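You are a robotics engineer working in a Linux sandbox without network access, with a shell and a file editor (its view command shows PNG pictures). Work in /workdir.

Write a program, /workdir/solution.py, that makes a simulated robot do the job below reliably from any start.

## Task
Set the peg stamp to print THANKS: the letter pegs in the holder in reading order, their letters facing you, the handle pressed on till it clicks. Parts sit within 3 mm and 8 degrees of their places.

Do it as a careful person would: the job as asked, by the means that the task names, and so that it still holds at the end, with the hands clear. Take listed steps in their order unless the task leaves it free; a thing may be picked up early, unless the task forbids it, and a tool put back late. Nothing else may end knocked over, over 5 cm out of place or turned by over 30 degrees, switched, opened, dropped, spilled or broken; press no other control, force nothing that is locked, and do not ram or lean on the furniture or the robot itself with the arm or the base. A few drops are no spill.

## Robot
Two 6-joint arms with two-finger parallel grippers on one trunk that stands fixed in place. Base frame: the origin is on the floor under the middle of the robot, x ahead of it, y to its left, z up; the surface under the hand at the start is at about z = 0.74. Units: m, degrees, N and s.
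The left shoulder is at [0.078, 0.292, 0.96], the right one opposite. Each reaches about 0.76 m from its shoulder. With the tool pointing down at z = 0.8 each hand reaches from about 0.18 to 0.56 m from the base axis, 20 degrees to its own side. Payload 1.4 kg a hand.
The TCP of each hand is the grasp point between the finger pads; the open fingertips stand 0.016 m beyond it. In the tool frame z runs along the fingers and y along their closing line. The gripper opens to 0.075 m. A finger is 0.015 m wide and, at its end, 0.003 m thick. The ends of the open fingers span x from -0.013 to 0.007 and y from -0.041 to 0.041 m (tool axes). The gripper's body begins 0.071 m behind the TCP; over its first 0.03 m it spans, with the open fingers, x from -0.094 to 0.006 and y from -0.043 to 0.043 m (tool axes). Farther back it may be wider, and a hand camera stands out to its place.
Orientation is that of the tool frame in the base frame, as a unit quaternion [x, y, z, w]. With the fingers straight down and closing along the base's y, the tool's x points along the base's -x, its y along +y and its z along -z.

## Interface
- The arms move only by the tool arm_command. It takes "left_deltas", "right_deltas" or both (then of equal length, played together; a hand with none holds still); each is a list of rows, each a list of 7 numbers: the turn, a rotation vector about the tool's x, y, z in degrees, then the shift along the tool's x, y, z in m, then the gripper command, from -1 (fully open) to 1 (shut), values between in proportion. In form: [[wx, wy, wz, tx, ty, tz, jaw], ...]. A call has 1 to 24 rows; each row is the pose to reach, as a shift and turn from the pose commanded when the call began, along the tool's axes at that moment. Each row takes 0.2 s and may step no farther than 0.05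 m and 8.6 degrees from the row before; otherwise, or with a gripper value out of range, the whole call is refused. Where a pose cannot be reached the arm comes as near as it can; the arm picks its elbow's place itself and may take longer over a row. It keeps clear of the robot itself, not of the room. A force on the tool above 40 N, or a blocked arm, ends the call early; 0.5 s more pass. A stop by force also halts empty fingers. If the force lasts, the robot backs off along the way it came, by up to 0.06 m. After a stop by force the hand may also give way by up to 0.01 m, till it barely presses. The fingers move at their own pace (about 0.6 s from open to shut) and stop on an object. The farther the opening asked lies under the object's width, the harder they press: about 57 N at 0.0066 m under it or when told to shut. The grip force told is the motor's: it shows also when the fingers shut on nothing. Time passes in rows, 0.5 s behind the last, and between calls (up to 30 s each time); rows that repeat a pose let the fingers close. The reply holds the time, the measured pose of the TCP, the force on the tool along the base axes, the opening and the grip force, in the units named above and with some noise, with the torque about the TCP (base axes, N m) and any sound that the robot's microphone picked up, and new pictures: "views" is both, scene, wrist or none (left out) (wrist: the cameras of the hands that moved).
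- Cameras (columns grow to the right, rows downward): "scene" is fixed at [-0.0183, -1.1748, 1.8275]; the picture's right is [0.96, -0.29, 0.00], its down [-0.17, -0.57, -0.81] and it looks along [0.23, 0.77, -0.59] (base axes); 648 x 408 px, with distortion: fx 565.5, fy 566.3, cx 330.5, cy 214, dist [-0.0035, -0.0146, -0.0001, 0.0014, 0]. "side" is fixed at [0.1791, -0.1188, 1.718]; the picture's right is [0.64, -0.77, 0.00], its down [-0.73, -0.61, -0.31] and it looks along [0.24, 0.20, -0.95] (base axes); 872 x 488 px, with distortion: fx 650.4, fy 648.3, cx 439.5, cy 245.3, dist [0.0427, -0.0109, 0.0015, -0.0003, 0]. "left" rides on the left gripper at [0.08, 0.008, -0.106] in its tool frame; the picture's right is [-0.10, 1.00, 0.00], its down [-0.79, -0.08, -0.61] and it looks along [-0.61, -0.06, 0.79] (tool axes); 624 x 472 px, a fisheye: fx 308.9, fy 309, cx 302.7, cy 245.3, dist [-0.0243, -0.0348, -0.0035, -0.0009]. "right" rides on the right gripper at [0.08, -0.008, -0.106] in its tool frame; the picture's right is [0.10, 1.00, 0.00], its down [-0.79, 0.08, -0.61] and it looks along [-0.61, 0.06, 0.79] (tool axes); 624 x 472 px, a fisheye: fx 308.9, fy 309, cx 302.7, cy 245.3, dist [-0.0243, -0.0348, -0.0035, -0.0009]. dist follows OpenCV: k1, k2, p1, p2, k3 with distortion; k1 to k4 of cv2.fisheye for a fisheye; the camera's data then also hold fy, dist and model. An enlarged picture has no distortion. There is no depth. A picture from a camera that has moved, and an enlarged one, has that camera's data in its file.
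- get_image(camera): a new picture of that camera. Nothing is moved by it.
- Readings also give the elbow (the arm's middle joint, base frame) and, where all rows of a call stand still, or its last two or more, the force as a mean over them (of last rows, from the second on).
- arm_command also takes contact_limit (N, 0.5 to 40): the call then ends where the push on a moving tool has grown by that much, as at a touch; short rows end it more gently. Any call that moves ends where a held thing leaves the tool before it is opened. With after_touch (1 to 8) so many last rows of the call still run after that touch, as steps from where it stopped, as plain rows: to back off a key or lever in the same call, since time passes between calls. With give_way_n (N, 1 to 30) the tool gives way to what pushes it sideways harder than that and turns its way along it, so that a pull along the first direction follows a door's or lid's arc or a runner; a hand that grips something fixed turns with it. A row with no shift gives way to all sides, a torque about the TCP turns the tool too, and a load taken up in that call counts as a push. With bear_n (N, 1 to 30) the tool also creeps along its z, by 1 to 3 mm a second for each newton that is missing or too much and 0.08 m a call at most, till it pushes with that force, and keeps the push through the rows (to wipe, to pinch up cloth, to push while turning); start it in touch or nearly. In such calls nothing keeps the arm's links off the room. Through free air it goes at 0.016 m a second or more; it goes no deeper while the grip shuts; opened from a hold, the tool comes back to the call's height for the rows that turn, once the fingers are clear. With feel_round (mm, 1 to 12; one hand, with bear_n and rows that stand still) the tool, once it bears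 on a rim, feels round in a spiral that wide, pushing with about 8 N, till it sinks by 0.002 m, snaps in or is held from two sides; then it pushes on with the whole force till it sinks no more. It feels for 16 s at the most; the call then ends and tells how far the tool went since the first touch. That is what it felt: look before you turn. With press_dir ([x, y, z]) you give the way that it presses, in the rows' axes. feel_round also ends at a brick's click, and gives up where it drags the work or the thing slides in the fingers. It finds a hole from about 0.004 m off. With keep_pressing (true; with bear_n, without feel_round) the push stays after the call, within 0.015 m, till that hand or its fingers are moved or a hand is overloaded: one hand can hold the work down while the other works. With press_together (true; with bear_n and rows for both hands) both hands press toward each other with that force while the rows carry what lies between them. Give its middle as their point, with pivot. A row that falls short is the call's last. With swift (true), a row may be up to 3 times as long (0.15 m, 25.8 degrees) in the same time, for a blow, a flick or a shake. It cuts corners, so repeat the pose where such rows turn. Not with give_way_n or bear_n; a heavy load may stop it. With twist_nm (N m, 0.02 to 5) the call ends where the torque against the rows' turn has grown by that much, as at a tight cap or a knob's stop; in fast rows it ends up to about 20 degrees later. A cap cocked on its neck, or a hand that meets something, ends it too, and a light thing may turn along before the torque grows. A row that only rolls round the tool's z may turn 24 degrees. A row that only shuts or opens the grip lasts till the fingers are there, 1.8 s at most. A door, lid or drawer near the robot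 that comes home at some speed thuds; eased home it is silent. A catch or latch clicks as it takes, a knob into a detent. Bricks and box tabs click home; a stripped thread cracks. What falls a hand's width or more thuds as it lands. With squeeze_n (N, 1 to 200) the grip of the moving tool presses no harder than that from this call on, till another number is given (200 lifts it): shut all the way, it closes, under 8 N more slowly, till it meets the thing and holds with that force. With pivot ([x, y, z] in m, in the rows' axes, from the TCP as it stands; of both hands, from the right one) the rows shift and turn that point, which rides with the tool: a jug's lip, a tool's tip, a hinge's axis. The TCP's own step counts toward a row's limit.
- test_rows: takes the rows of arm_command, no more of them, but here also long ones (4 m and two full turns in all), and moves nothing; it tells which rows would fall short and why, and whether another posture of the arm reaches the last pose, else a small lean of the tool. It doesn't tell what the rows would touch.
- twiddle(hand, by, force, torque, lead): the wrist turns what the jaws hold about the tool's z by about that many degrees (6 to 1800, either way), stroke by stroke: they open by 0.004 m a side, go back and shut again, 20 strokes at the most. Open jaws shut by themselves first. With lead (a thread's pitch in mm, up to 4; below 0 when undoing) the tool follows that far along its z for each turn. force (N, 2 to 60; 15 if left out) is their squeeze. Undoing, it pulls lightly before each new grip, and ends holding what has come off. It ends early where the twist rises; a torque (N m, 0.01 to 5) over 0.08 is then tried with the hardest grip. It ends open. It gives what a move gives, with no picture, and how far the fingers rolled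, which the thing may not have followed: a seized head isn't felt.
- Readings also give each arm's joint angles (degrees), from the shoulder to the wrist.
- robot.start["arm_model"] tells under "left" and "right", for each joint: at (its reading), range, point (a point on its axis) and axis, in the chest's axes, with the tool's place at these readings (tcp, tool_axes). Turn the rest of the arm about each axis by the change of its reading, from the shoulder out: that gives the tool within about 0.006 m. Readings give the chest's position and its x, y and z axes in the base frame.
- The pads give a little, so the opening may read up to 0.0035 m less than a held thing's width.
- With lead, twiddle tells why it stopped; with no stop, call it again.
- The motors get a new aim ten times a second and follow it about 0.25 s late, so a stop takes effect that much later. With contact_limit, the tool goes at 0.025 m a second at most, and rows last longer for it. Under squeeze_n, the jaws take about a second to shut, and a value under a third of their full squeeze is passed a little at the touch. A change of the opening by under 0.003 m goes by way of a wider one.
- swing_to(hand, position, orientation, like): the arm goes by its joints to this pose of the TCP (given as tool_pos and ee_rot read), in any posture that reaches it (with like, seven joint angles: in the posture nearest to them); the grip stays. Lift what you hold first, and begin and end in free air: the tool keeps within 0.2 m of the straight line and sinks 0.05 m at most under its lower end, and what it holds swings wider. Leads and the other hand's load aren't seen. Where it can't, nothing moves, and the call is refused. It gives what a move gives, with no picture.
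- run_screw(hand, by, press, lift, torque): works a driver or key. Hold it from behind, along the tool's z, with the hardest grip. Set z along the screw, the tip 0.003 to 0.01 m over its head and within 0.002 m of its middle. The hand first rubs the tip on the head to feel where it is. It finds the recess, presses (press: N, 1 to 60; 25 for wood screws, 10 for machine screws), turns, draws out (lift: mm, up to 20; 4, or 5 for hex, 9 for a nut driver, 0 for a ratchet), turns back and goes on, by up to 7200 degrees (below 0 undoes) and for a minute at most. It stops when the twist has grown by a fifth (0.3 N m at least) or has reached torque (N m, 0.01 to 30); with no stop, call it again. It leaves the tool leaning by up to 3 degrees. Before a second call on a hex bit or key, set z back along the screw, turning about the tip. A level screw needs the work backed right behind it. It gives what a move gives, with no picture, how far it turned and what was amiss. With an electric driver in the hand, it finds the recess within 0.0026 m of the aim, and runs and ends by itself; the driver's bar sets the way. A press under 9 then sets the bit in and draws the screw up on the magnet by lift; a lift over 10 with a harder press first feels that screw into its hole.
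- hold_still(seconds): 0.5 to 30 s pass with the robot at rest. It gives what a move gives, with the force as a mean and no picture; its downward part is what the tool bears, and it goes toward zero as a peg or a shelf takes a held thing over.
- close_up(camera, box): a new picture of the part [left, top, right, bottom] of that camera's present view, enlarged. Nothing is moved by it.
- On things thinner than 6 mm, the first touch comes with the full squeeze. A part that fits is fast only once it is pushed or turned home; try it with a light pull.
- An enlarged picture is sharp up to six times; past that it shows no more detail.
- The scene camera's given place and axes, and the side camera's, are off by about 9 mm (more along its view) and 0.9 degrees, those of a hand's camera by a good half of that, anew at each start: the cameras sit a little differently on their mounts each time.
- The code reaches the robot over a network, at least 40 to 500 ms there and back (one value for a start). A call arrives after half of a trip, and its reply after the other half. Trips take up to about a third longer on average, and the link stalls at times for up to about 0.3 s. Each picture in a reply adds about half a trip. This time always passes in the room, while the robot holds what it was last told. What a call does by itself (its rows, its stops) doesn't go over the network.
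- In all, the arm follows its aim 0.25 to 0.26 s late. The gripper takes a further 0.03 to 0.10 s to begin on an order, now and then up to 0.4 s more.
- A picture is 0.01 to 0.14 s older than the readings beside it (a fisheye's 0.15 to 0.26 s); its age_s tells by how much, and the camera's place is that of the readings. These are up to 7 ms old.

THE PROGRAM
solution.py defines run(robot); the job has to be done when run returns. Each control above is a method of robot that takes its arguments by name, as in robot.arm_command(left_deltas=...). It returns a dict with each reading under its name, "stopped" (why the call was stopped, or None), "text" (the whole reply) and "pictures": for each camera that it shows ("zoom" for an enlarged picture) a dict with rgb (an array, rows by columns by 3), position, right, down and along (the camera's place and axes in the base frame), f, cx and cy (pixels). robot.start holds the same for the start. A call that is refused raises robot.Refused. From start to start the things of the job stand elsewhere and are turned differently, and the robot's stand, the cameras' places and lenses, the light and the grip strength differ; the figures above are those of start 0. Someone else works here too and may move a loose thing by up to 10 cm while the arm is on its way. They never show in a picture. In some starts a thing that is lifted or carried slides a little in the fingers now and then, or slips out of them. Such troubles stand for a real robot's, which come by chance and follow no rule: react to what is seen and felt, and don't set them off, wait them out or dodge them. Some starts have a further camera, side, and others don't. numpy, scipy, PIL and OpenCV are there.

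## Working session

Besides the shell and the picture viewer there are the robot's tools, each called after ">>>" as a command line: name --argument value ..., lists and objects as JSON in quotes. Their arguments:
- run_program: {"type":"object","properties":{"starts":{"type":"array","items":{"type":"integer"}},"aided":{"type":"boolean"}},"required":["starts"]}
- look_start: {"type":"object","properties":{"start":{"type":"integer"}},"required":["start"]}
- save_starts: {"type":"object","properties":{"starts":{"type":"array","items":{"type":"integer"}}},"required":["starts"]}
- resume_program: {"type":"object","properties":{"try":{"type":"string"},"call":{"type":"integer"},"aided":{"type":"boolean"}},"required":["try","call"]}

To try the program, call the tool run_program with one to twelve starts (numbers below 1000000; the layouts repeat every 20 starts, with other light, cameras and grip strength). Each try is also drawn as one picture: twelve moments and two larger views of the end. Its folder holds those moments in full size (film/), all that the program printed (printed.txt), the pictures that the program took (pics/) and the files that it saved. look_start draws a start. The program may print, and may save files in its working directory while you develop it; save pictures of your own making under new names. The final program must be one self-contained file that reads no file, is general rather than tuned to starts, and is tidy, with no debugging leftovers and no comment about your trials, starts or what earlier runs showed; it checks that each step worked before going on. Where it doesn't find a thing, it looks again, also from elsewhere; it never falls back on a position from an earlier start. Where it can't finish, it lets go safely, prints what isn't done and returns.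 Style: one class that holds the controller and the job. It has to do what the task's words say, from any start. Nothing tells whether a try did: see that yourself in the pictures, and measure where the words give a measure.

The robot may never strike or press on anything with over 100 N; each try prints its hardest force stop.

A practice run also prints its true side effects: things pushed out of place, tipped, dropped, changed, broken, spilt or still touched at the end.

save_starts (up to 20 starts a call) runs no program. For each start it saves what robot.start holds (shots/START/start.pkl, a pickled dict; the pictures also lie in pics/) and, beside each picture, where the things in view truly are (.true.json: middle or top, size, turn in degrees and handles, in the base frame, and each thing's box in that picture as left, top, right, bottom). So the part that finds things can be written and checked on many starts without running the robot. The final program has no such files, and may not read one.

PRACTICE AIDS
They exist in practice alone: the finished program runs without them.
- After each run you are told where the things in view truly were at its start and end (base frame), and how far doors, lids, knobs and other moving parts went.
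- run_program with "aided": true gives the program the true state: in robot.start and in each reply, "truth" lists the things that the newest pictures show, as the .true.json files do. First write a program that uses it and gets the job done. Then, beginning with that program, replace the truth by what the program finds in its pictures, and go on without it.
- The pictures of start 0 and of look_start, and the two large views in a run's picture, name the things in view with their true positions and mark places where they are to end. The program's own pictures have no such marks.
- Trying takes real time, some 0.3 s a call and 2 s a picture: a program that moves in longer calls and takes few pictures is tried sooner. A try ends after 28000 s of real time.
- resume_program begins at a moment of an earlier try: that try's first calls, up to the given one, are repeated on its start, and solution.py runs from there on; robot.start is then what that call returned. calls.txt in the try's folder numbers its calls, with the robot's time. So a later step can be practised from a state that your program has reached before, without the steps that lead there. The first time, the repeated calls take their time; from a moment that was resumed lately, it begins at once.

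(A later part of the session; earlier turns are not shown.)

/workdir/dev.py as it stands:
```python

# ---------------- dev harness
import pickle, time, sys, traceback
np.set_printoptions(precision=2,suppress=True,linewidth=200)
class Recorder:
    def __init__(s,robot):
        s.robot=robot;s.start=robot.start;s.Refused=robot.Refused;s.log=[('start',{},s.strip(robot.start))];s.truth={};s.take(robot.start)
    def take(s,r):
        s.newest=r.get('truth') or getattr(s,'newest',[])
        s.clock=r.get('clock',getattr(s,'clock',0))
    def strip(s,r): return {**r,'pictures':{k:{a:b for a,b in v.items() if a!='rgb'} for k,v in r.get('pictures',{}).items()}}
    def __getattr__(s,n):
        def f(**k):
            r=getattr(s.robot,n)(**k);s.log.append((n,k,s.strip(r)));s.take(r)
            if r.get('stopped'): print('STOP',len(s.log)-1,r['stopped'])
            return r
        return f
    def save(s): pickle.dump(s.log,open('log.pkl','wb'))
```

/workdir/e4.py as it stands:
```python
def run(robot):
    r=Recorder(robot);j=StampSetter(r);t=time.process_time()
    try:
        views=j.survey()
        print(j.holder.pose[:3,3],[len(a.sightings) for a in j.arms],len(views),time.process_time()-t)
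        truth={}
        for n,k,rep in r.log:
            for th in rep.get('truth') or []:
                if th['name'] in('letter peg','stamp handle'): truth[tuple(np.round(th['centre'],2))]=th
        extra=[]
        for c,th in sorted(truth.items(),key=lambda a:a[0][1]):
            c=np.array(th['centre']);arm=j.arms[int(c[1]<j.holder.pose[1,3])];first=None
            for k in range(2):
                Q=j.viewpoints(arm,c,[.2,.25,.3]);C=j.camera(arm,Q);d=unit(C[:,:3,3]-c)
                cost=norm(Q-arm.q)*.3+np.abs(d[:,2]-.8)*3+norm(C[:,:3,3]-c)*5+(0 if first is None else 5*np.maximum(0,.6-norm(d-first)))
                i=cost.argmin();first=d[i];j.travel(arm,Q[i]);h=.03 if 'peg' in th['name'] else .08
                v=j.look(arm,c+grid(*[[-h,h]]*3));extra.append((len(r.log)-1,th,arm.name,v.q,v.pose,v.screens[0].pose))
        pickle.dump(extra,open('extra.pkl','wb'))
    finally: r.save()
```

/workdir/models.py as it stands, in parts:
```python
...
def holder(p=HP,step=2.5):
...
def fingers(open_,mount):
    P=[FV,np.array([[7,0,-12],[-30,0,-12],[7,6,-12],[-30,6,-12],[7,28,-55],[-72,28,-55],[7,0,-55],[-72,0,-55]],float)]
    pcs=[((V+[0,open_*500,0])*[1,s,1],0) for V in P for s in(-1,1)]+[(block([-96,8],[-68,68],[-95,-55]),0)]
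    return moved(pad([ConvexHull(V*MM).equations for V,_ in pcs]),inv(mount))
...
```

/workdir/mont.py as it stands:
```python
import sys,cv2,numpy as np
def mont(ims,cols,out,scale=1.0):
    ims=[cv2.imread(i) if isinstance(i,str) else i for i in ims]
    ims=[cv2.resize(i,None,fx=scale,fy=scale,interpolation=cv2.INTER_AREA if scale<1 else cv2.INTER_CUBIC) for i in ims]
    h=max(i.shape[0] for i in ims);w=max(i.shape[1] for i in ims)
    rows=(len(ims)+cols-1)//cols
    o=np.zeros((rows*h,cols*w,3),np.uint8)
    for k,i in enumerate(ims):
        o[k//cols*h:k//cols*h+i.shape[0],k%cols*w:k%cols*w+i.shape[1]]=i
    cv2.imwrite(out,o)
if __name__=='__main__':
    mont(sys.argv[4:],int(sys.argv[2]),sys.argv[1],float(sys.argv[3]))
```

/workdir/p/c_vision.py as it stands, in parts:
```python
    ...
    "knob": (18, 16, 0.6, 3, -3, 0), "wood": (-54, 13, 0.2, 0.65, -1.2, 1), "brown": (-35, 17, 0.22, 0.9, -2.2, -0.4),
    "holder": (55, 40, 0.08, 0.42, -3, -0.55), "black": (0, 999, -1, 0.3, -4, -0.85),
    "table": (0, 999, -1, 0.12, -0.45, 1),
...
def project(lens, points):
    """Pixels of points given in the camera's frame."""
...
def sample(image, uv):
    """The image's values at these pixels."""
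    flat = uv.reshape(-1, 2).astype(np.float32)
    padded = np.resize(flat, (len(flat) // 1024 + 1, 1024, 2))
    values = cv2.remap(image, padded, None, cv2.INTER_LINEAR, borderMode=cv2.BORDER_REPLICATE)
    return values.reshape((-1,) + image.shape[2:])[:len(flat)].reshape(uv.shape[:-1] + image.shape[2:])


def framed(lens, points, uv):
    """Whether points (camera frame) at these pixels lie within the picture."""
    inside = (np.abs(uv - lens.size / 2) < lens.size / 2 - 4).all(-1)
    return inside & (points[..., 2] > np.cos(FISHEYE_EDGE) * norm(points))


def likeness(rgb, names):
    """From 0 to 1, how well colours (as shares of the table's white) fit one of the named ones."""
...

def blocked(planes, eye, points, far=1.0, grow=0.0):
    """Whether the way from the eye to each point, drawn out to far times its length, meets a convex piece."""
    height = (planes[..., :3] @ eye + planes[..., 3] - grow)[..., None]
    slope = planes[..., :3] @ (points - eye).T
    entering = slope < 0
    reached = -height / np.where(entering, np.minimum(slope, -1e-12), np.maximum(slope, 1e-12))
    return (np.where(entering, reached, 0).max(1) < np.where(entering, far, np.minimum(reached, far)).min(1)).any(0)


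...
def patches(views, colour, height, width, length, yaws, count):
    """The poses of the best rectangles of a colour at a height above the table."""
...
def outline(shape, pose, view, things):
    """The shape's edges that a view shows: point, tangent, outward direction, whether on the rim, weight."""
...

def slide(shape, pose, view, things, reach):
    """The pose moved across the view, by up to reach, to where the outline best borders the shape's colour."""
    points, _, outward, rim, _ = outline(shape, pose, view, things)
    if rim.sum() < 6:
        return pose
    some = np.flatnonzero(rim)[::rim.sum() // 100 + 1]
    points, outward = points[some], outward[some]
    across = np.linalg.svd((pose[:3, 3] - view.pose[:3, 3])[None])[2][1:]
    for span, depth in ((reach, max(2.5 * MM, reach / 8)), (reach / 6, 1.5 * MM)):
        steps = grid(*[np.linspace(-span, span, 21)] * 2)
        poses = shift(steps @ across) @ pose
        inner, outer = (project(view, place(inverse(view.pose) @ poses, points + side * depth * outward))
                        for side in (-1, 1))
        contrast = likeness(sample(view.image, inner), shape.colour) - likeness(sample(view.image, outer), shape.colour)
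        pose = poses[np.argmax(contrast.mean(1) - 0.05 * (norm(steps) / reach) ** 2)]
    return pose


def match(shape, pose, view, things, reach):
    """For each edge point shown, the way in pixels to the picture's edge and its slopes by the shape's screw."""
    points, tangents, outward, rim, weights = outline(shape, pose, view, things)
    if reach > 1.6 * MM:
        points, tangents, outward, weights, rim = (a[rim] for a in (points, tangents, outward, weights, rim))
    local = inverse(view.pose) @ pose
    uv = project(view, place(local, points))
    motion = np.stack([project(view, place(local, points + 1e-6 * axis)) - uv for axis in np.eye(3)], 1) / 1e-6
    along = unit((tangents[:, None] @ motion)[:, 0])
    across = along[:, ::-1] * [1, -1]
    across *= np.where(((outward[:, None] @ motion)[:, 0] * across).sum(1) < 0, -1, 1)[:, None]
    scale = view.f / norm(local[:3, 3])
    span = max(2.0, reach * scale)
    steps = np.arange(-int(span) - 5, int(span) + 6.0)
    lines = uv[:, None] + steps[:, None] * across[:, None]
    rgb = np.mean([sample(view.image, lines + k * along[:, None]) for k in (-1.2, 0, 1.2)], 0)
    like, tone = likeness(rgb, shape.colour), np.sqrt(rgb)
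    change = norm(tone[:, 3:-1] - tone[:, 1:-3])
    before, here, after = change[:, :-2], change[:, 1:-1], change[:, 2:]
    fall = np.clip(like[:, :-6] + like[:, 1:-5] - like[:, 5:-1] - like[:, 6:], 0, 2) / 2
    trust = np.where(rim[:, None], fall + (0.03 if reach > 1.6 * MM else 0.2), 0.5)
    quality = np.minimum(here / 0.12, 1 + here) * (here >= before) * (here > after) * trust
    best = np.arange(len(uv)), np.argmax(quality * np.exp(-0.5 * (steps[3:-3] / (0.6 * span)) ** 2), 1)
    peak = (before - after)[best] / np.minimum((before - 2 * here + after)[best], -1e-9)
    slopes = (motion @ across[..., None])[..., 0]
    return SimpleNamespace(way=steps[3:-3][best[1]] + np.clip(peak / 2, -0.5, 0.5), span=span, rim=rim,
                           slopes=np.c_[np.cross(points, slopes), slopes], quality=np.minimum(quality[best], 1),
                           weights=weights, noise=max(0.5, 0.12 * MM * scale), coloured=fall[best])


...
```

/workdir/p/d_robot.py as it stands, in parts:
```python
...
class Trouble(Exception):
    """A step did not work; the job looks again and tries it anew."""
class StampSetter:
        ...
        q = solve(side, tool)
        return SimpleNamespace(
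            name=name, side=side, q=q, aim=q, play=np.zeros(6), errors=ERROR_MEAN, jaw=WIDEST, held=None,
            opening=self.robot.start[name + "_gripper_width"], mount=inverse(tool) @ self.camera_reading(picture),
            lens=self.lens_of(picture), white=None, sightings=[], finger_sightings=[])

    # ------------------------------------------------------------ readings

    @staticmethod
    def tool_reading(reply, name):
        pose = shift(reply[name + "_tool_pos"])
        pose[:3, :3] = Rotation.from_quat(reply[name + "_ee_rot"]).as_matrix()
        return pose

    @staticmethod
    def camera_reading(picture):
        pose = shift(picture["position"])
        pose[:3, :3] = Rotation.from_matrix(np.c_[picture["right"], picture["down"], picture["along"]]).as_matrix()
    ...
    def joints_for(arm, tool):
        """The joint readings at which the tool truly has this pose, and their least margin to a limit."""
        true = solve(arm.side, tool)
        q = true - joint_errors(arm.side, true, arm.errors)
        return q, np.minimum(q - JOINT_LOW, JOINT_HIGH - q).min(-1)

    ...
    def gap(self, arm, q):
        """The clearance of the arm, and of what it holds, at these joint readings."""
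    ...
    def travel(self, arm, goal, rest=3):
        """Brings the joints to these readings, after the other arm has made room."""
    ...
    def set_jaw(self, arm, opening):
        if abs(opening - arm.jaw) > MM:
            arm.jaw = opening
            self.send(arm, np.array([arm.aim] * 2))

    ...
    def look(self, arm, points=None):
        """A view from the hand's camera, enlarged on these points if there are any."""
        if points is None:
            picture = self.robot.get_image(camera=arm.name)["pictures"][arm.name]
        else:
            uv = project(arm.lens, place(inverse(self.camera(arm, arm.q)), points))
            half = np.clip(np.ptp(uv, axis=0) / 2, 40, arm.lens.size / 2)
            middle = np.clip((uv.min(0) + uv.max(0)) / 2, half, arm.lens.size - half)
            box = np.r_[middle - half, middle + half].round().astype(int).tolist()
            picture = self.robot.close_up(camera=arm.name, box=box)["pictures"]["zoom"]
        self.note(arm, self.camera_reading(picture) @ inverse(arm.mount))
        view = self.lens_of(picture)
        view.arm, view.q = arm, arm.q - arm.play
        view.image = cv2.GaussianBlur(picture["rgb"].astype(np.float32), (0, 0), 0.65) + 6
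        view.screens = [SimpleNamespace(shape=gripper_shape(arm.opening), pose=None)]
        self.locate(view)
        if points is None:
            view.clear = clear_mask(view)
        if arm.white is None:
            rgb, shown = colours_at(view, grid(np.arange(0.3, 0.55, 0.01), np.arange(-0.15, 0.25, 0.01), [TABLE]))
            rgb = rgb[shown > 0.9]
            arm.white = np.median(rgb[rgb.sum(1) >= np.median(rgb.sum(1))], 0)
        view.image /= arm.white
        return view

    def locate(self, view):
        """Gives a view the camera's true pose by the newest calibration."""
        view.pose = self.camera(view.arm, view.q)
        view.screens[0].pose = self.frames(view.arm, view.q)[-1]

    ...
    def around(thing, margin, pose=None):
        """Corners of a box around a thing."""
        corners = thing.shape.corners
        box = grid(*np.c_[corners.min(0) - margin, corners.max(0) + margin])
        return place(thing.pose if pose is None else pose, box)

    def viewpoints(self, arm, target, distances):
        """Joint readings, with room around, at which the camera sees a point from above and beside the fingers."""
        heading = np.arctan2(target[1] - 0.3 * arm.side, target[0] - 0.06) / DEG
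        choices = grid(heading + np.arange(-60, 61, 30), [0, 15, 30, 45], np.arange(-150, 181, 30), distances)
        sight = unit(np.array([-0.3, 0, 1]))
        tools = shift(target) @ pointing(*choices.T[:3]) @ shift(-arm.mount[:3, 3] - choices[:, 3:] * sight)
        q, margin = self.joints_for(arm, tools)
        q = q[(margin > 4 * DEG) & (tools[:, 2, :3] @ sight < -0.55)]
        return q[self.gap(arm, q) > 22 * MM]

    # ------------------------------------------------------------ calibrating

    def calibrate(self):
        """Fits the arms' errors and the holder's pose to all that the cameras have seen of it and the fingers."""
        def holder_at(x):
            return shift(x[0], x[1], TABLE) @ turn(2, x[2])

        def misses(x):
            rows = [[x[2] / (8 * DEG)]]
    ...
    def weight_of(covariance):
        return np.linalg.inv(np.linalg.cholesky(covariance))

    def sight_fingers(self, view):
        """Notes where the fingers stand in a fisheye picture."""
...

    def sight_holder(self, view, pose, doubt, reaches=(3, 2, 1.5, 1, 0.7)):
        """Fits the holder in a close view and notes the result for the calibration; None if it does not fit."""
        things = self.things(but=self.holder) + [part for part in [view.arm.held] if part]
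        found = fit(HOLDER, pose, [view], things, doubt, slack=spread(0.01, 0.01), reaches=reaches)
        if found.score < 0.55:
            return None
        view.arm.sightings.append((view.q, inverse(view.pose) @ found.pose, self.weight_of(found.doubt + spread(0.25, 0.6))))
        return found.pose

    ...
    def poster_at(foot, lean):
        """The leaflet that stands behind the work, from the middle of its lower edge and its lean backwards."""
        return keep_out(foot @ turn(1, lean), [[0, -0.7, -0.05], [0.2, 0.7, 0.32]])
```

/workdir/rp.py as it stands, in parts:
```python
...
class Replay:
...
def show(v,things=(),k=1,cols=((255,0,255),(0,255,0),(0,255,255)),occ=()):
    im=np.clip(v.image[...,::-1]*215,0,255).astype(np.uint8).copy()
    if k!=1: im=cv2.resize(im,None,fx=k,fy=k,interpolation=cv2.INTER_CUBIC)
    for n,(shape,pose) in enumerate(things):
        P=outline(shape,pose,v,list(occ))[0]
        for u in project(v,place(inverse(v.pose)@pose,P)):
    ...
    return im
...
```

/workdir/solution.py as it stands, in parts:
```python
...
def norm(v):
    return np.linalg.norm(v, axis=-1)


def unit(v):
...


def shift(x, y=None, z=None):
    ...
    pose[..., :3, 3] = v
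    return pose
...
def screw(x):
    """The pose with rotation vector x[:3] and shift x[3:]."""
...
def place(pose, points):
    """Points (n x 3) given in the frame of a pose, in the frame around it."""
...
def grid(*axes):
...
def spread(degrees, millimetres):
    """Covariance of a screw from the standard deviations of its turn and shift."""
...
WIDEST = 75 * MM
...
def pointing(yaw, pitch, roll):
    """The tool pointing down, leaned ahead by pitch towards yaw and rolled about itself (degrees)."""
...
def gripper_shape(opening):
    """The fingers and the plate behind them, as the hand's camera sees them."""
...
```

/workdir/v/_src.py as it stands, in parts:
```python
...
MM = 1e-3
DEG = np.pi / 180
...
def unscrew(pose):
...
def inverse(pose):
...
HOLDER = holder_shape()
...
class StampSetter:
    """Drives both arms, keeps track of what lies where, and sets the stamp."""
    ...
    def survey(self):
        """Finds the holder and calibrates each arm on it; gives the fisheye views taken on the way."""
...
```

View /workdir/v/a.png

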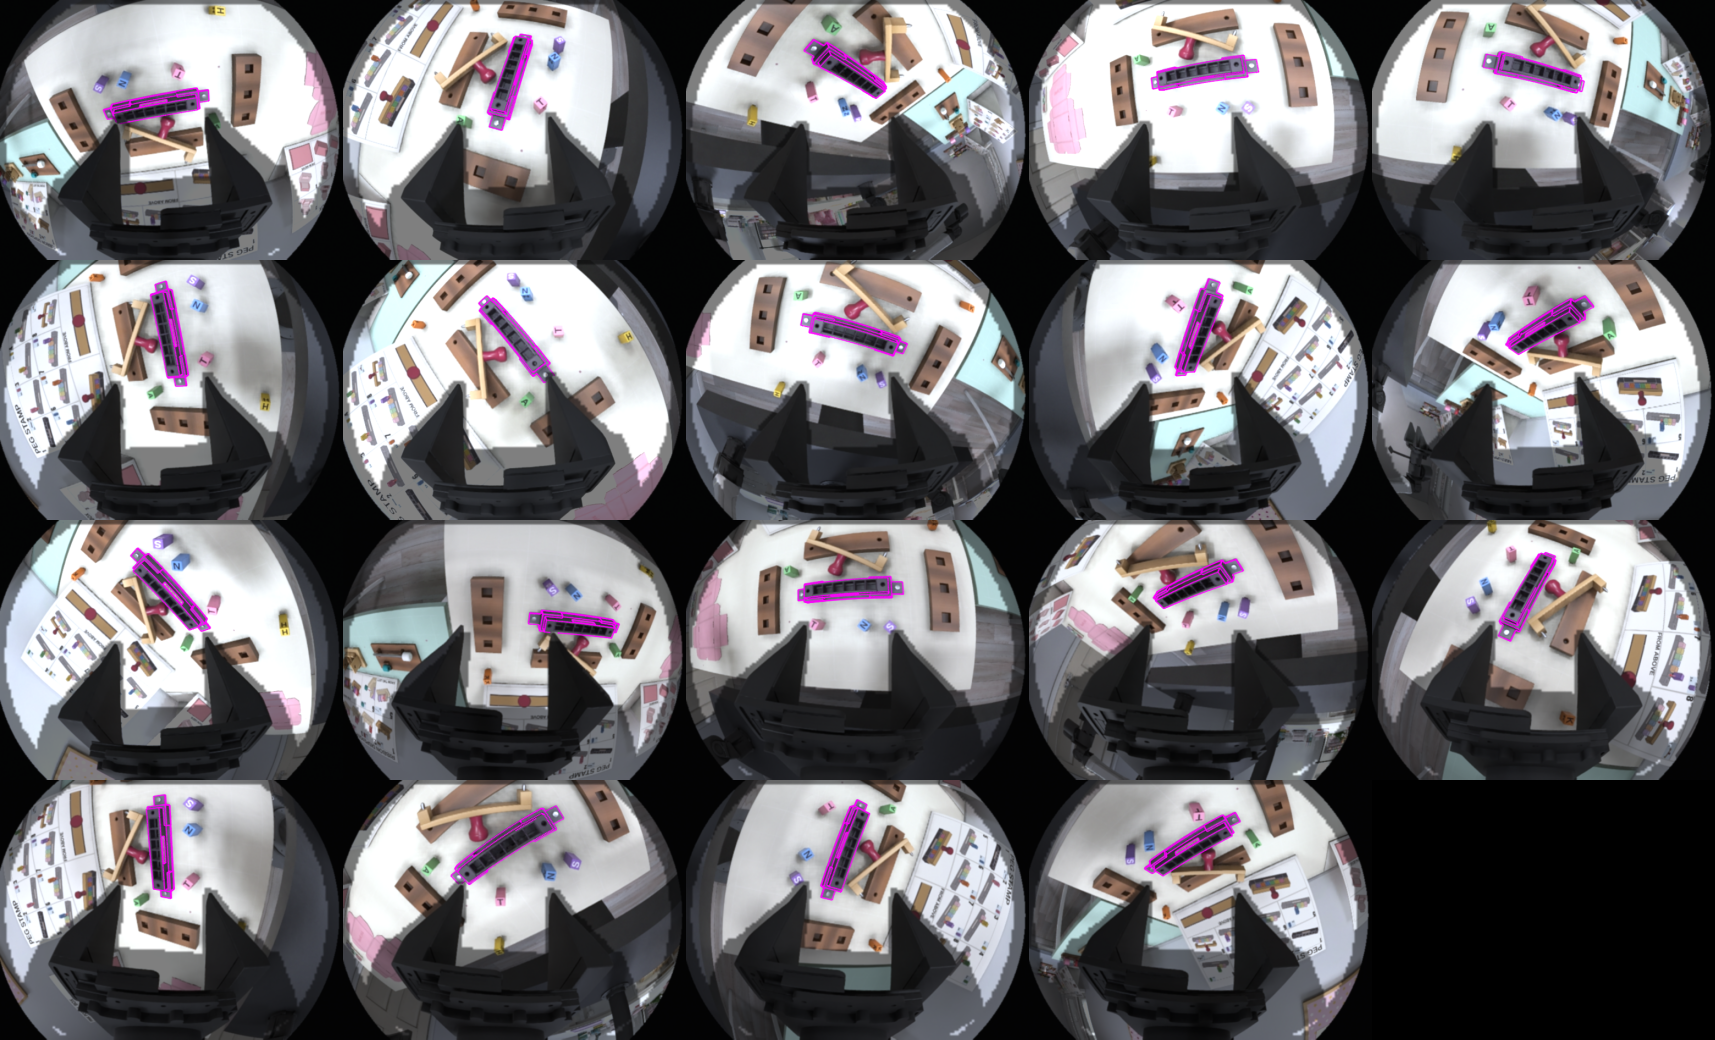

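```bash
cd /workdir; cat > t8.py <<'E'
exec(open('rp.py').read())
R=Replay(sys.argv[1]);j=StampSetter(R);ims=[]
_fit=fit
def fit(shape,pose,views,*a,**k):
    f=_fit(shape,pose,views,*a,**k)
    if shape is HOLDER:
        print(R.i,'zoom' if views[0].dist is None else 'fish','score %.2f col %.2f seen %d'%(f.score,f.coloured,f.seen),unscrew(inverse(pose)@f.pose)/([DEG]*3+[MM]*3),np.sqrt(np.diag(f.doubt))/([DEG]*3+[MM]*3))
        if views[0].dist is None: ims.append(show(views[0],[(HOLDER,f.pose)]))
    return f
try: views=j.survey()
except Done as e: print(e)
mont(ims[:12],4,'v/a.png',.75)
E
python t8.py runs/009_start6
```

```text
5 fish score 0.94 col 0.57 seen 254 [-2.78 -2.7   0.26 -3.    1.47  4.39] [0.55 0.57 0.36 0.77 0.72 0.95]
5 fish score 0.30 col 0.17 seen 256 [-0.05 -1.29  1.86  2.51  5.83 -2.77] [1.31 1.12 0.79 1.47 1.63 2.8 ]
5 fish score 0.27 col 0.18 seen 263 [-1.79 -1.95  0.8  -0.2  -1.57 -2.64] [1.34 0.94 0.79 1.04 0.9  1.58]
6 zoom score 0.98 col 0.63 seen 255 [ 0.28  0.77  0.2  -0.22  0.6   1.52] [0.17 0.17 0.09 0.12 0.06 0.22]
9 fish score 0.44 col 0.39 seen 278 [ 0.51 -2.12 -0.59  1.1  -1.26 -7.1 ] [0.92 0.94 0.3  0.8  1.17 2.5 ]
9 fish score 0.33 col 0.21 seen 269 [-0.98  2.78 -3.23 -3.24 10.41  0.86] [0.88 1.05 0.51 0.91 1.69 2.23]
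9 fish score 0.28 col 0.16 seen 240 [-2.24  2.21  2.29 -2.14 -2.01 -9.9 ] [1.19 1.36 0.48 0.9  0.82 1.66]
13 fish score 0.98 col 0.60 seen 288 [-0.01  1.62 -0.6  -3.19 -7.08 -3.89] [0.39 0.6  0.28 0.75 0.94 1.02]
13 fish score 0.31 col 0.19 seen 264 [ 1.23 -0.1  -0.82 -2.67 -7.76 -5.8 ] [1.29 0.84 0.58 1.07 1.36 2.21]
13 fish score 0.43 col 0.30 seen 292 [ 1.7   0.02  5.97  5.76  7.79 -6.31] [0.59 0.91 0.39 0.87 1.89 1.56]
14 zoom score 0.91 col 0.53 seen 288 [ 0.22  0.67 -0.11  0.72  1.03  2.69] [0.1  0.21 0.05 0.09 0.21 0.26]
16 fish score 0.22 col 0.18 seen 274 [ 0.77  0.69 -0.55  0.79  7.79 -4.63] [1.23 1.88 0.41 1.24 0.84 2.04]
16 fish score 0.24 col 0.14 seen 248 [-0.94  0.07 -0.65  0.02 -0.93  2.61] [1.01 1.54 0.36 0.91 2.01 3.11]
16 fish score 0.16 col 0.14 seen 310 [ 0.6  -0.94 -1.09  1.39 -3.35 -3.35] [1.31 1.6  0.48 1.07 1.57 3.07]
18 fish score 0.83 col 0.25 seen 277 [ 3.28  2.76 -0.2   0.56 -5.95 -3.44] [0.8  0.98 0.3  0.77 1.12 2.23]
18 fish score 0.26 col 0.20 seen 246 [-0.88 -2.04  2.59  1.04 -7.62 -1.39] [0.87 1.45 0.49 0.96 2.29 2.74]
18 fish score 0.34 col 0.06 seen 241 [ 0.89 -1.47 -0.79  5.17 -0.95  2.14] [ 1.54  2.71  0.47  0.97 12.88  5.65]
19 zoom score 0.69 col 0.24 seen 277 [ 0.22  0.15 -0.05 -0.73 -0.02  2.08] [0.28 0.33 0.07 0.1  0.27 0.68]
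24 fish score 0.98 col 0.51 seen 262 [-1.27 -0.03 -0.52 -0.2  -0.42 -0.1 ] [0.6  0.5  0.35 0.74 0.72 0.89]
25 zoom score 0.98 col 0.52 seen 265 [-0.38  0.73 -0.16 -1.3   0.7   1.41] [0.19 0.18 0.09 0.1  0.06 0.21]
27 fish score 0.22 col 0.18 seen 283 [-0.08 -0.29  0.06 -0.32  0.23  2.15] [1.31 1.04 0.3  0.77 0.78 2.39]
28 zoom score 0.22 col 0.12 seen 283 [-0.33  0.27 -0.03 -0.74  0.39  6.94] [0.89 0.47 0.1  0.17 0.16 1.08]
31 fish score 0.99 col 0.32 seen 272 [-0.71 -0.32 -0.04 -0.18 -0.49 -0.51] [0.72 0.54 0.31 0.73 0.73 1.04]
32 zoom score 0.98 col 0.34 seen 272 [ 0.11  0.29 -0.06 -0.15 -0.74  1.24] [0.25 0.23 0.07 0.08 0.08 0.29]
34 fish score 0.74 col 0.54 seen 268 [-0.2  -0.6   0.04  2.26 -0.64 -3.57] [0.76 0.55 0.53 0.94 0.76 1.22]
35 zoom score 0.70 col 0.52 seen 268 [-0.53  0.15 -0.28 -1.25 -0.57  2.86] [0.39 0.2  0.25 0.25 0.12 0.39]
37 fish score 0.92 col 0.61 seen 262 [-0.39 -0.36 -0.14 -0.05 -0.11 -0.31] [0.37 0.51 0.29 0.78 0.86 0.99]
38 zoom score 0.98 col 0.67 seen 262 [ 0.24  0.05  0.21 -0.02  0.87  1.62] [0.1  0.16 0.05 0.12 0.17 0.24]
40 fish score 0.95 col 0.52 seen 259 [ 0.09 -0.98  0.12  0.81  2.79 -1.58] [0.49 0.55 0.41 0.82 0.72 0.88]
41 zoom score 0.98 col 0.66 seen 259 [-0.1   0.71 -0.06 -1.47  0.52  1.48] [0.14 0.18 0.11 0.13 0.05 0.16]
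44 fish score 0.96 col 0.70 seen 266 [  0.41  -2.5    2.54   4.84   1.11 -10.15] [0.48 0.58 0.33 0.84 0.8  1.19]
44 fish score 0.29 col 0.20 seen 272 [-0.29 -2.57 -1.69  1.84  5.83 -7.96] [1.05 0.93 0.61 1.   0.79 1.54]
44 fish score 0.32 col 0.27 seen 262 [ -2.88  -2.04   4.46  -2.     3.06 -11.2 ] [0.92 1.05 0.56 1.27 2.21 2.3 ]
45 zoom score 0.97 col 0.73 seen 266 [-0.4   0.67 -0.15 -0.63  0.07  2.23] [0.14 0.18 0.07 0.17 0.16 0.34]
48 fish score 0.99 col 0.47 seen 272 [ 0.23  0.64  0.68 -0.48 -0.58 -0.16] [0.67 0.54 0.29 0.73 0.74 1.13]
48 fish score 0.29 col 0.21 seen 273 [ 0.33  1.68  0.89  0.17  2.64 -4.59] [1.   1.28 0.53 0.96 1.36 2.19]
48 fish score 0.26 col 0.16 seen 272 [-2.14  1.29  3.91  4.55  1.61 -3.74] [1.6  0.91 0.51 0.92 0.93 2.58]
49 zoom score 0.98 col 0.47 seen 274 [-0.44 -0.17 -0.09 -0.69 -0.56  1.02] [0.18 0.17 0.05 0.07 0.07 0.29]
51 fish score 0.97 col 0.56 seen 261 [ 0.87  0.54  0.27 -2.79  2.1  -3.09] [0.4  0.62 0.3  0.79 0.91 1.07]
51 fish score 0.50 col 0.16 seen 198 [ 0.24  0.7   0.4   1.59  3.46 -1.44] [1.33 2.59 1.62 6.95 7.14 5.51]
51 fish score 0.39 col 0.22 seen 265 [-1.13 -1.51 -2.54 -5.58 14.27 -6.99] [1.99 0.79 1.02 1.39 0.93 2.42]
52 zoom score 0.95 col 0.53 seen 261 [-0.29  0.1   0.24  0.16 -1.45  2.27] [0.11 0.22 0.06 0.12 0.19 0.27]
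55 fish score 0.98 col 0.46 seen 275 [ 0.6  -0.7   0.1  -1.83  0.51 -0.85] [0.46 0.52 0.27 0.72 0.81 1.22]
56 zoom score 0.94 col 0.38 seen 276 [-0.78  1.22  0.03  1.23 -1.34  3.14] [0.16 0.23 0.05 0.08 0.2  0.41]
60 fish score 0.95 col 0.59 seen 261 [ 0.51 -1.24 -0.    0.43  0.4  -1.01] [0.52 0.52 0.37 0.77 0.72 0.91]
61 zoom score 0.96 col 0.74 seen 261 [-0.09  0.75  0.06 -1.43  0.35  1.11] [0.15 0.19 0.09 0.12 0.05 0.18]
63 fish score 0.98 col 0.50 seen 271 [ 0.28  0.23 -0.02 -0.01 -0.47 -0.87] [0.53 0.52 0.27 0.7  0.72 0.89]
64 zoom score 0.98 col 0.49 seen 270 [ 0.03  0.06  0.04 -0.5  -0.07  0.63] [0.2  0.22 0.05 0.06 0.07 0.23]
67 fish score 0.99 col 0.61 seen 268 [ 0.08 -0.77 -0.18  0.12  0.2  -0.99] [0.55 0.5  0.32 0.74 0.71 0.92]
68 zoom score 0.96 col 0.68 seen 268 [-0.23  0.63 -0.03  0.04 -0.35  1.39] [0.19 0.18 0.08 0.1  0.07 0.23]
70 fish score 0.93 col 0.67 seen 258 [-0.13 -1.25 -0.13  0.47 -0.25 -1.06] [0.45 0.56 0.39 0.84 0.72 0.93]
71 zoom score 0.98 col 0.72 seen 258 [ 0.22  0.28  0.17 -0.53  0.5   1.63] [0.13 0.19 0.1  0.15 0.06 0.2 ]
```

View /workdir/v/a.png

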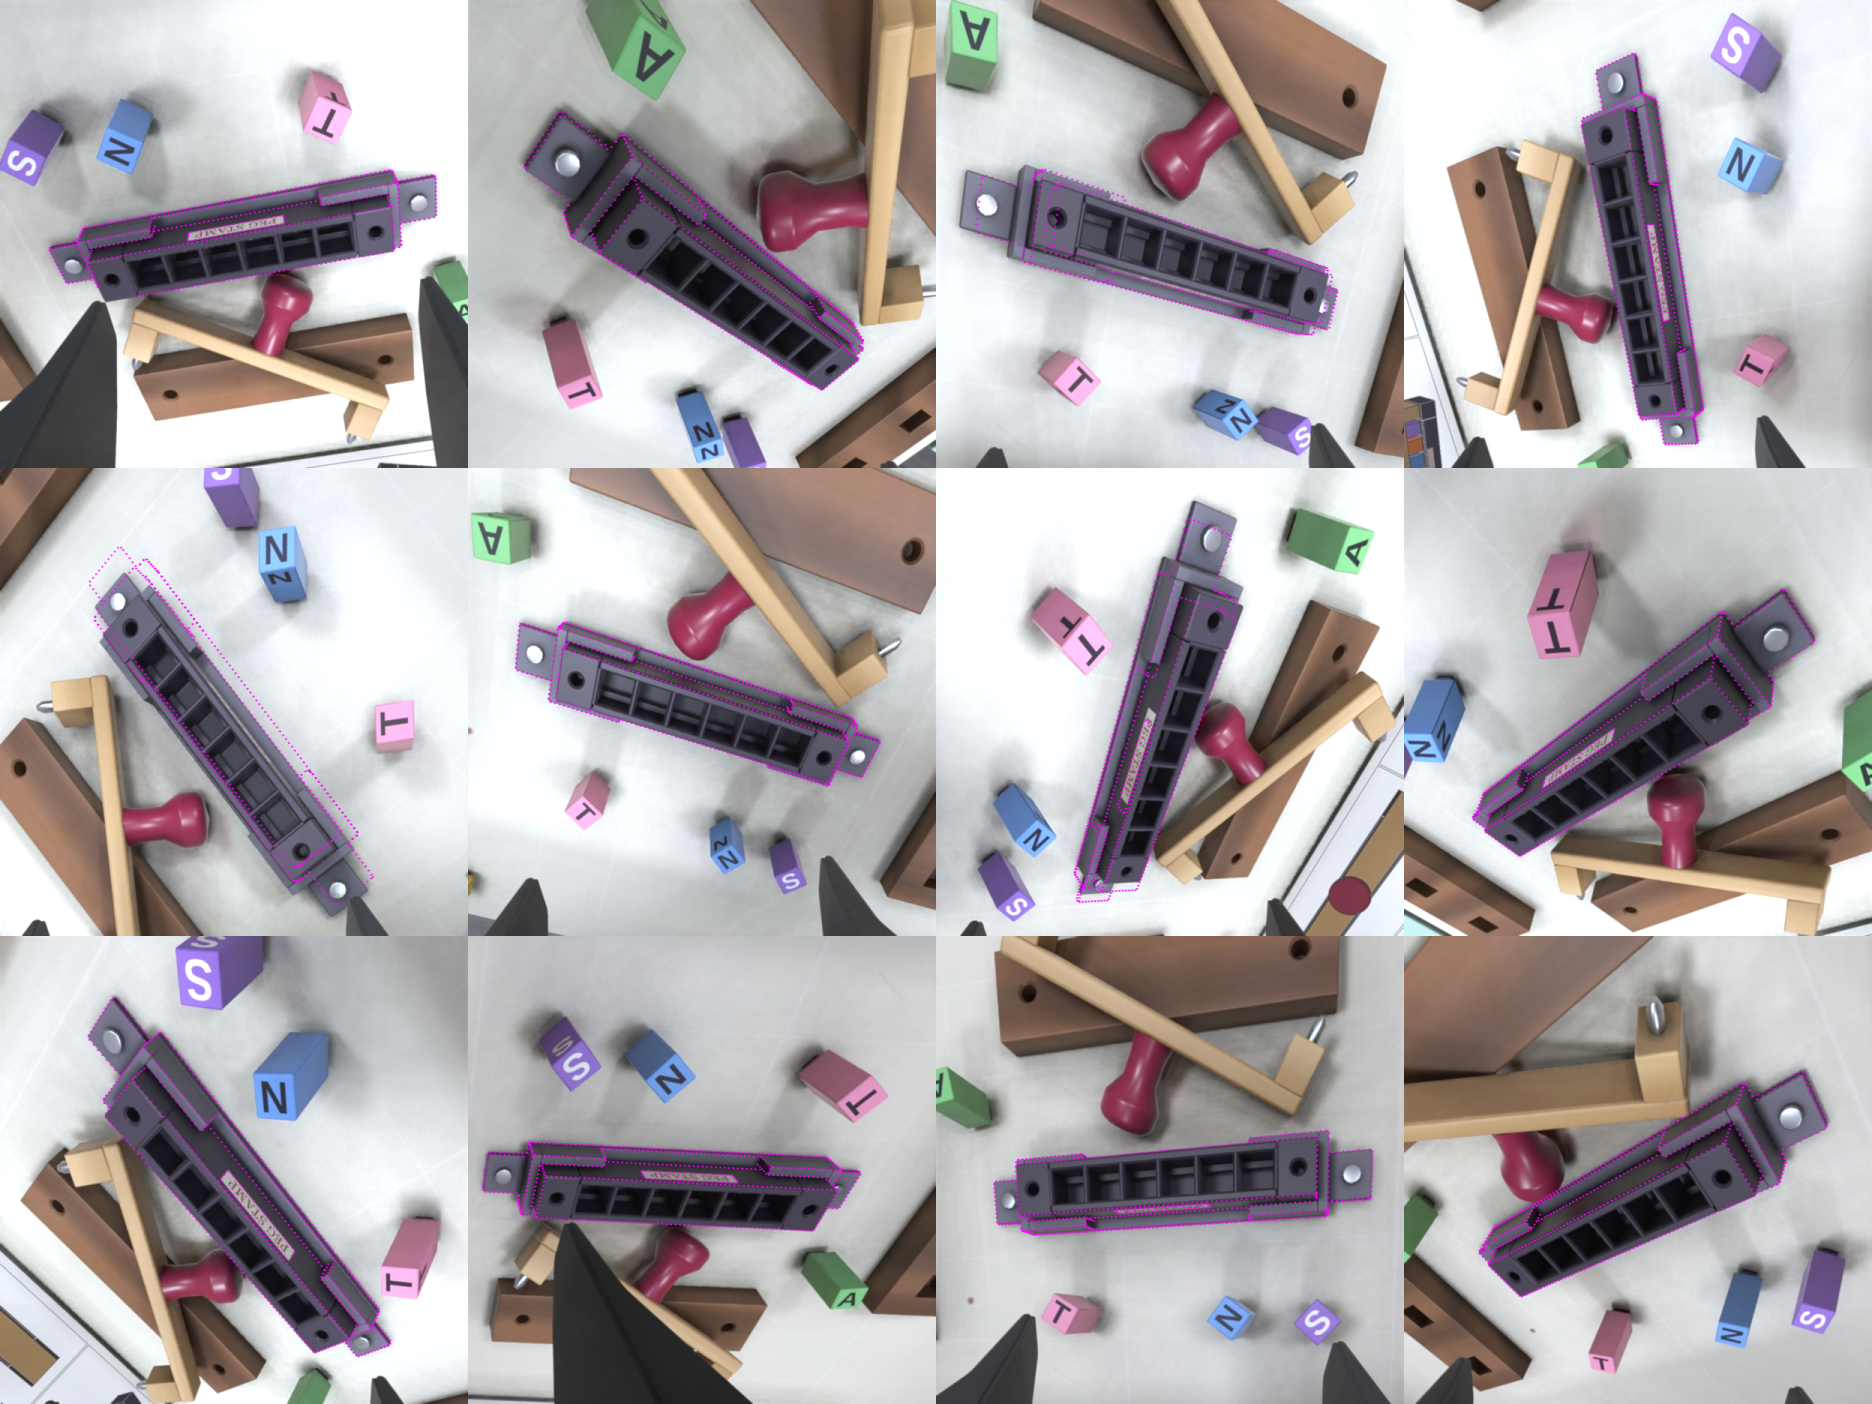

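```bash
cd /workdir; python - <<'E'
s=open('p/c_vision.py').read()
a=s.index("def slide(");b=s.index("def match(")
s=s[:a]+'''def hunt(shape, pose, views, things, doubt, random):
    """A pose, drawn from around the given one, whose rim best borders the shape's colour."""
    for scale, depth in ((1.2, 5 * MM), (0.7, 3.5 * MM), (0.4, 2.5 * MM), (0.2, 1.5 * MM)):
        steps = scale * random.multivariate_normal(np.zeros(6), doubt, 400)
        poses, contrast = pose @ screw(steps), np.zeros(len(steps))
        for view in views:
            points, _, outward, rim, _ = outline(shape, pose, view, things)
            some = np.flatnonzero(rim)[::rim.sum() * len(views) // 120 + 1]
            for side in (-1, 1):
                uv = project(view, place(inverse(view.pose) @ poses, points[some] + side * depth * outward[some]))
                contrast -= side * likeness(sample(view.image, uv), shape.colour).sum(1)
        pose = pose @ screw(steps[np.argsort(-contrast)[:5]].mean(0))
    return pose


'''+s[b:]
s=s.replace('"holder": (55, 40, 0.08, 0.42, -3, -0.55)','"holder": (65, 55, 0.05, 0.42, -3, -0.45)')
open('p/c_vision.py','w').write(s)
s=open('p/d_robot.py').read()
a=s.index("    def viewpoints(");b=s.index("    # ------------------------------------------------------------ calibrating")
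s=s[:a]+'''    def viewpoints(self, arm, points, distances, asides=(0,)):
        """Joint readings, with room around, at which the camera sees these points from above, clear of the fingers."""
        target = points.mean(0)
        heading = np.arctan2(target[1] - 0.3 * arm.side, target[0] - 0.06) / DEG
        yaw, pitch, roll, distance, aside = grid(heading + np.arange(-60, 61, 30), [0, 15, 30, 45],
                                                 np.arange(-150, 181, 30), distances, asides).T
        sight = unit(np.c_[np.full(len(aside), -0.3), aside, np.ones(len(aside))])
        mount = arm.mount @ screw(arm.errors[12:])
        tools = shift(target) @ pointing(yaw, pitch, roll) @ shift(-mount[:3, 3] - distance[:, None] * sight)
        q, margin = self.joints_for(arm, tools)
        keep = (margin > 4 * DEG) & ((tools[:, 2, :3] * sight).sum(1) < -0.55)
        q, local = q[keep], place(inverse(tools[keep]), points)
        ahead = place(inverse(mount), local)
        covered = blocked(gripper_shape(WIDEST).planes, mount[:3, 3], local.reshape(-1, 3)).reshape(local.shape[:2])
        q = q[(framed(arm.lens, ahead, project(arm.lens, ahead)) & ~covered).all(1)]
        return q[self.gap(arm, q) > 22 * MM]

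    def pin_down(self, shape, pose, views, things, doubt, **options):
        """The best fit from the expected pose and, unless that is plainly right, from searches around it."""
        best = fit(shape, pose, views, things, doubt, **options)
        for _ in range(3):
            if best.score < 0.87:
                start = hunt(shape, pose, views, things, doubt, self.random)
                best = max(best, fit(shape, start, views, things, doubt, pose, **options), key=lambda found: found.score)
        return best

'''+s[b:]
a=s.index("    def sight_holder(");b=s.index("    @staticmethod\n    def poster_at")
s=s[:a]+'''    def sight_holder(self, view, pose, doubt):
        """Fits the holder in a close view and notes the result for the calibration; None if it does not fit."""
        things = self.things(but=self.holder) + [part for part in [view.arm.held] if part]
        found = self.pin_down(HOLDER, pose, [view], things, doubt, slack=spread(0.01, 0.01))
        if found.score < 0.76:
            return None
        view.arm.sightings.append((view.q, inverse(view.pose) @ found.pose, self.weight_of(found.doubt + spread(0.25, 0.6))))
        return found.pose

    def survey_step(self, arm, q):
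        """Looks from there at the table, the fingers and the holder, and calibrates."""
        self.travel(arm, q)
        view = self.look(arm)
        self.sight_fingers(view)
        guesses = [] if self.holder.pose is None else [self.holder.pose]
        if len(arm.sightings) < 4:
            guesses += [shift(0, 0, -18 * MM) @ pose for pose in
                        patches([view], "holder", 18 * MM, 36 * MM, 168 * MM, np.arange(-28, 29, 4) * DEG, 2)]
        for guess in guesses:
            found = self.pin_down(HOLDER, guess, [view], [], spread(3, 10))
            if found.score > 0.7:
                pose = self.sight_holder(self.look(arm, self.around(self.holder, 6 * MM, found.pose)), found.pose, spread(2, 5))
                if self.holder.pose is None:
                    self.holder.pose = pose
                break
        if self.holder.pose is not None:
            self.calibrate()
        return view

    def survey(self):
        """Finds the holder and calibrates each arm on it; gives the fisheye views taken on the way."""
        views = []
        for arm in self.arms:
            self.set_jaw(arm, WIDEST)
            for x, y, pitch in ((0.33, 0.08, 10), (0.38, 0, 20), (0.3, 0.18, 10), (0.26, 0.03, 0), (0.35, 0.12, 30)):
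                if not arm.sightings:
                    overview = shift(x, y * arm.side, 0.93) @ pointing(0, pitch, 0)
                    views.append(self.survey_step(arm, self.joints_for(arm, overview)[0]))
            if not arm.sightings:
                raise Trouble("the holder is not to be seen")
            self.poster = self.poster_at(self.holder.pose @ shift(0.14, 0, 0), 20 * DEG)
            visited = [arm.q]
            while len(arm.sightings) < 8 and len(visited) < 13:
                choices = self.viewpoints(arm, self.around(self.holder, 0), [0.25, 0.32], [-0.4, 0, 0.4])
                novelty = norm((choices[:, None] - visited) * [3, 1, 1, 1.5, 2, 0.7]).min(1)
                visited.append(choices[np.argmax(novelty)])
                views.append(self.survey_step(arm, visited[-1]))
        for view in views:
            self.locate(view)
        return views

'''+s[b:]
s=s.replace('''            rgb = rgb[shown > 0.9]
            arm.white = np.median(rgb[rgb.sum(1) >= np.median(rgb.sum(1))], 0)
''','''            arm.white = table_white(rgb[shown > 0.9])
''')
open('p/d_robot.py','w').write(s)
s=open('p/c_vision.py').read()
s=s.replace('''def blocked(''','''def table_white(rgb):
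    """The colour of the lit table, from colours most of which are the table's; its tint from those not clipped."""
    light = rgb.mean(1)
    plain = rgb[(light > np.percentile(light, 35)) & (rgb.max(1) <= max(250, np.percentile(rgb.max(1), 42)))]
    return np.median(plain / plain.mean(1, keepdims=True), 0) * np.percentile(light, 80)


def blocked(''')
open('p/c_vision.py','w').write(s)
s=open('e4.py').read()
s=s.replace("j.viewpoints(arm,c,","j.viewpoints(arm,c+grid(*[[-.02,.02]]*3),")
open('e4.py','w').write(s)
E
cat p/a_*.py p/b_*.py p/c_*.py p/d_*.py dev.py e4.py > solution.py
```

```text
(no output)
```

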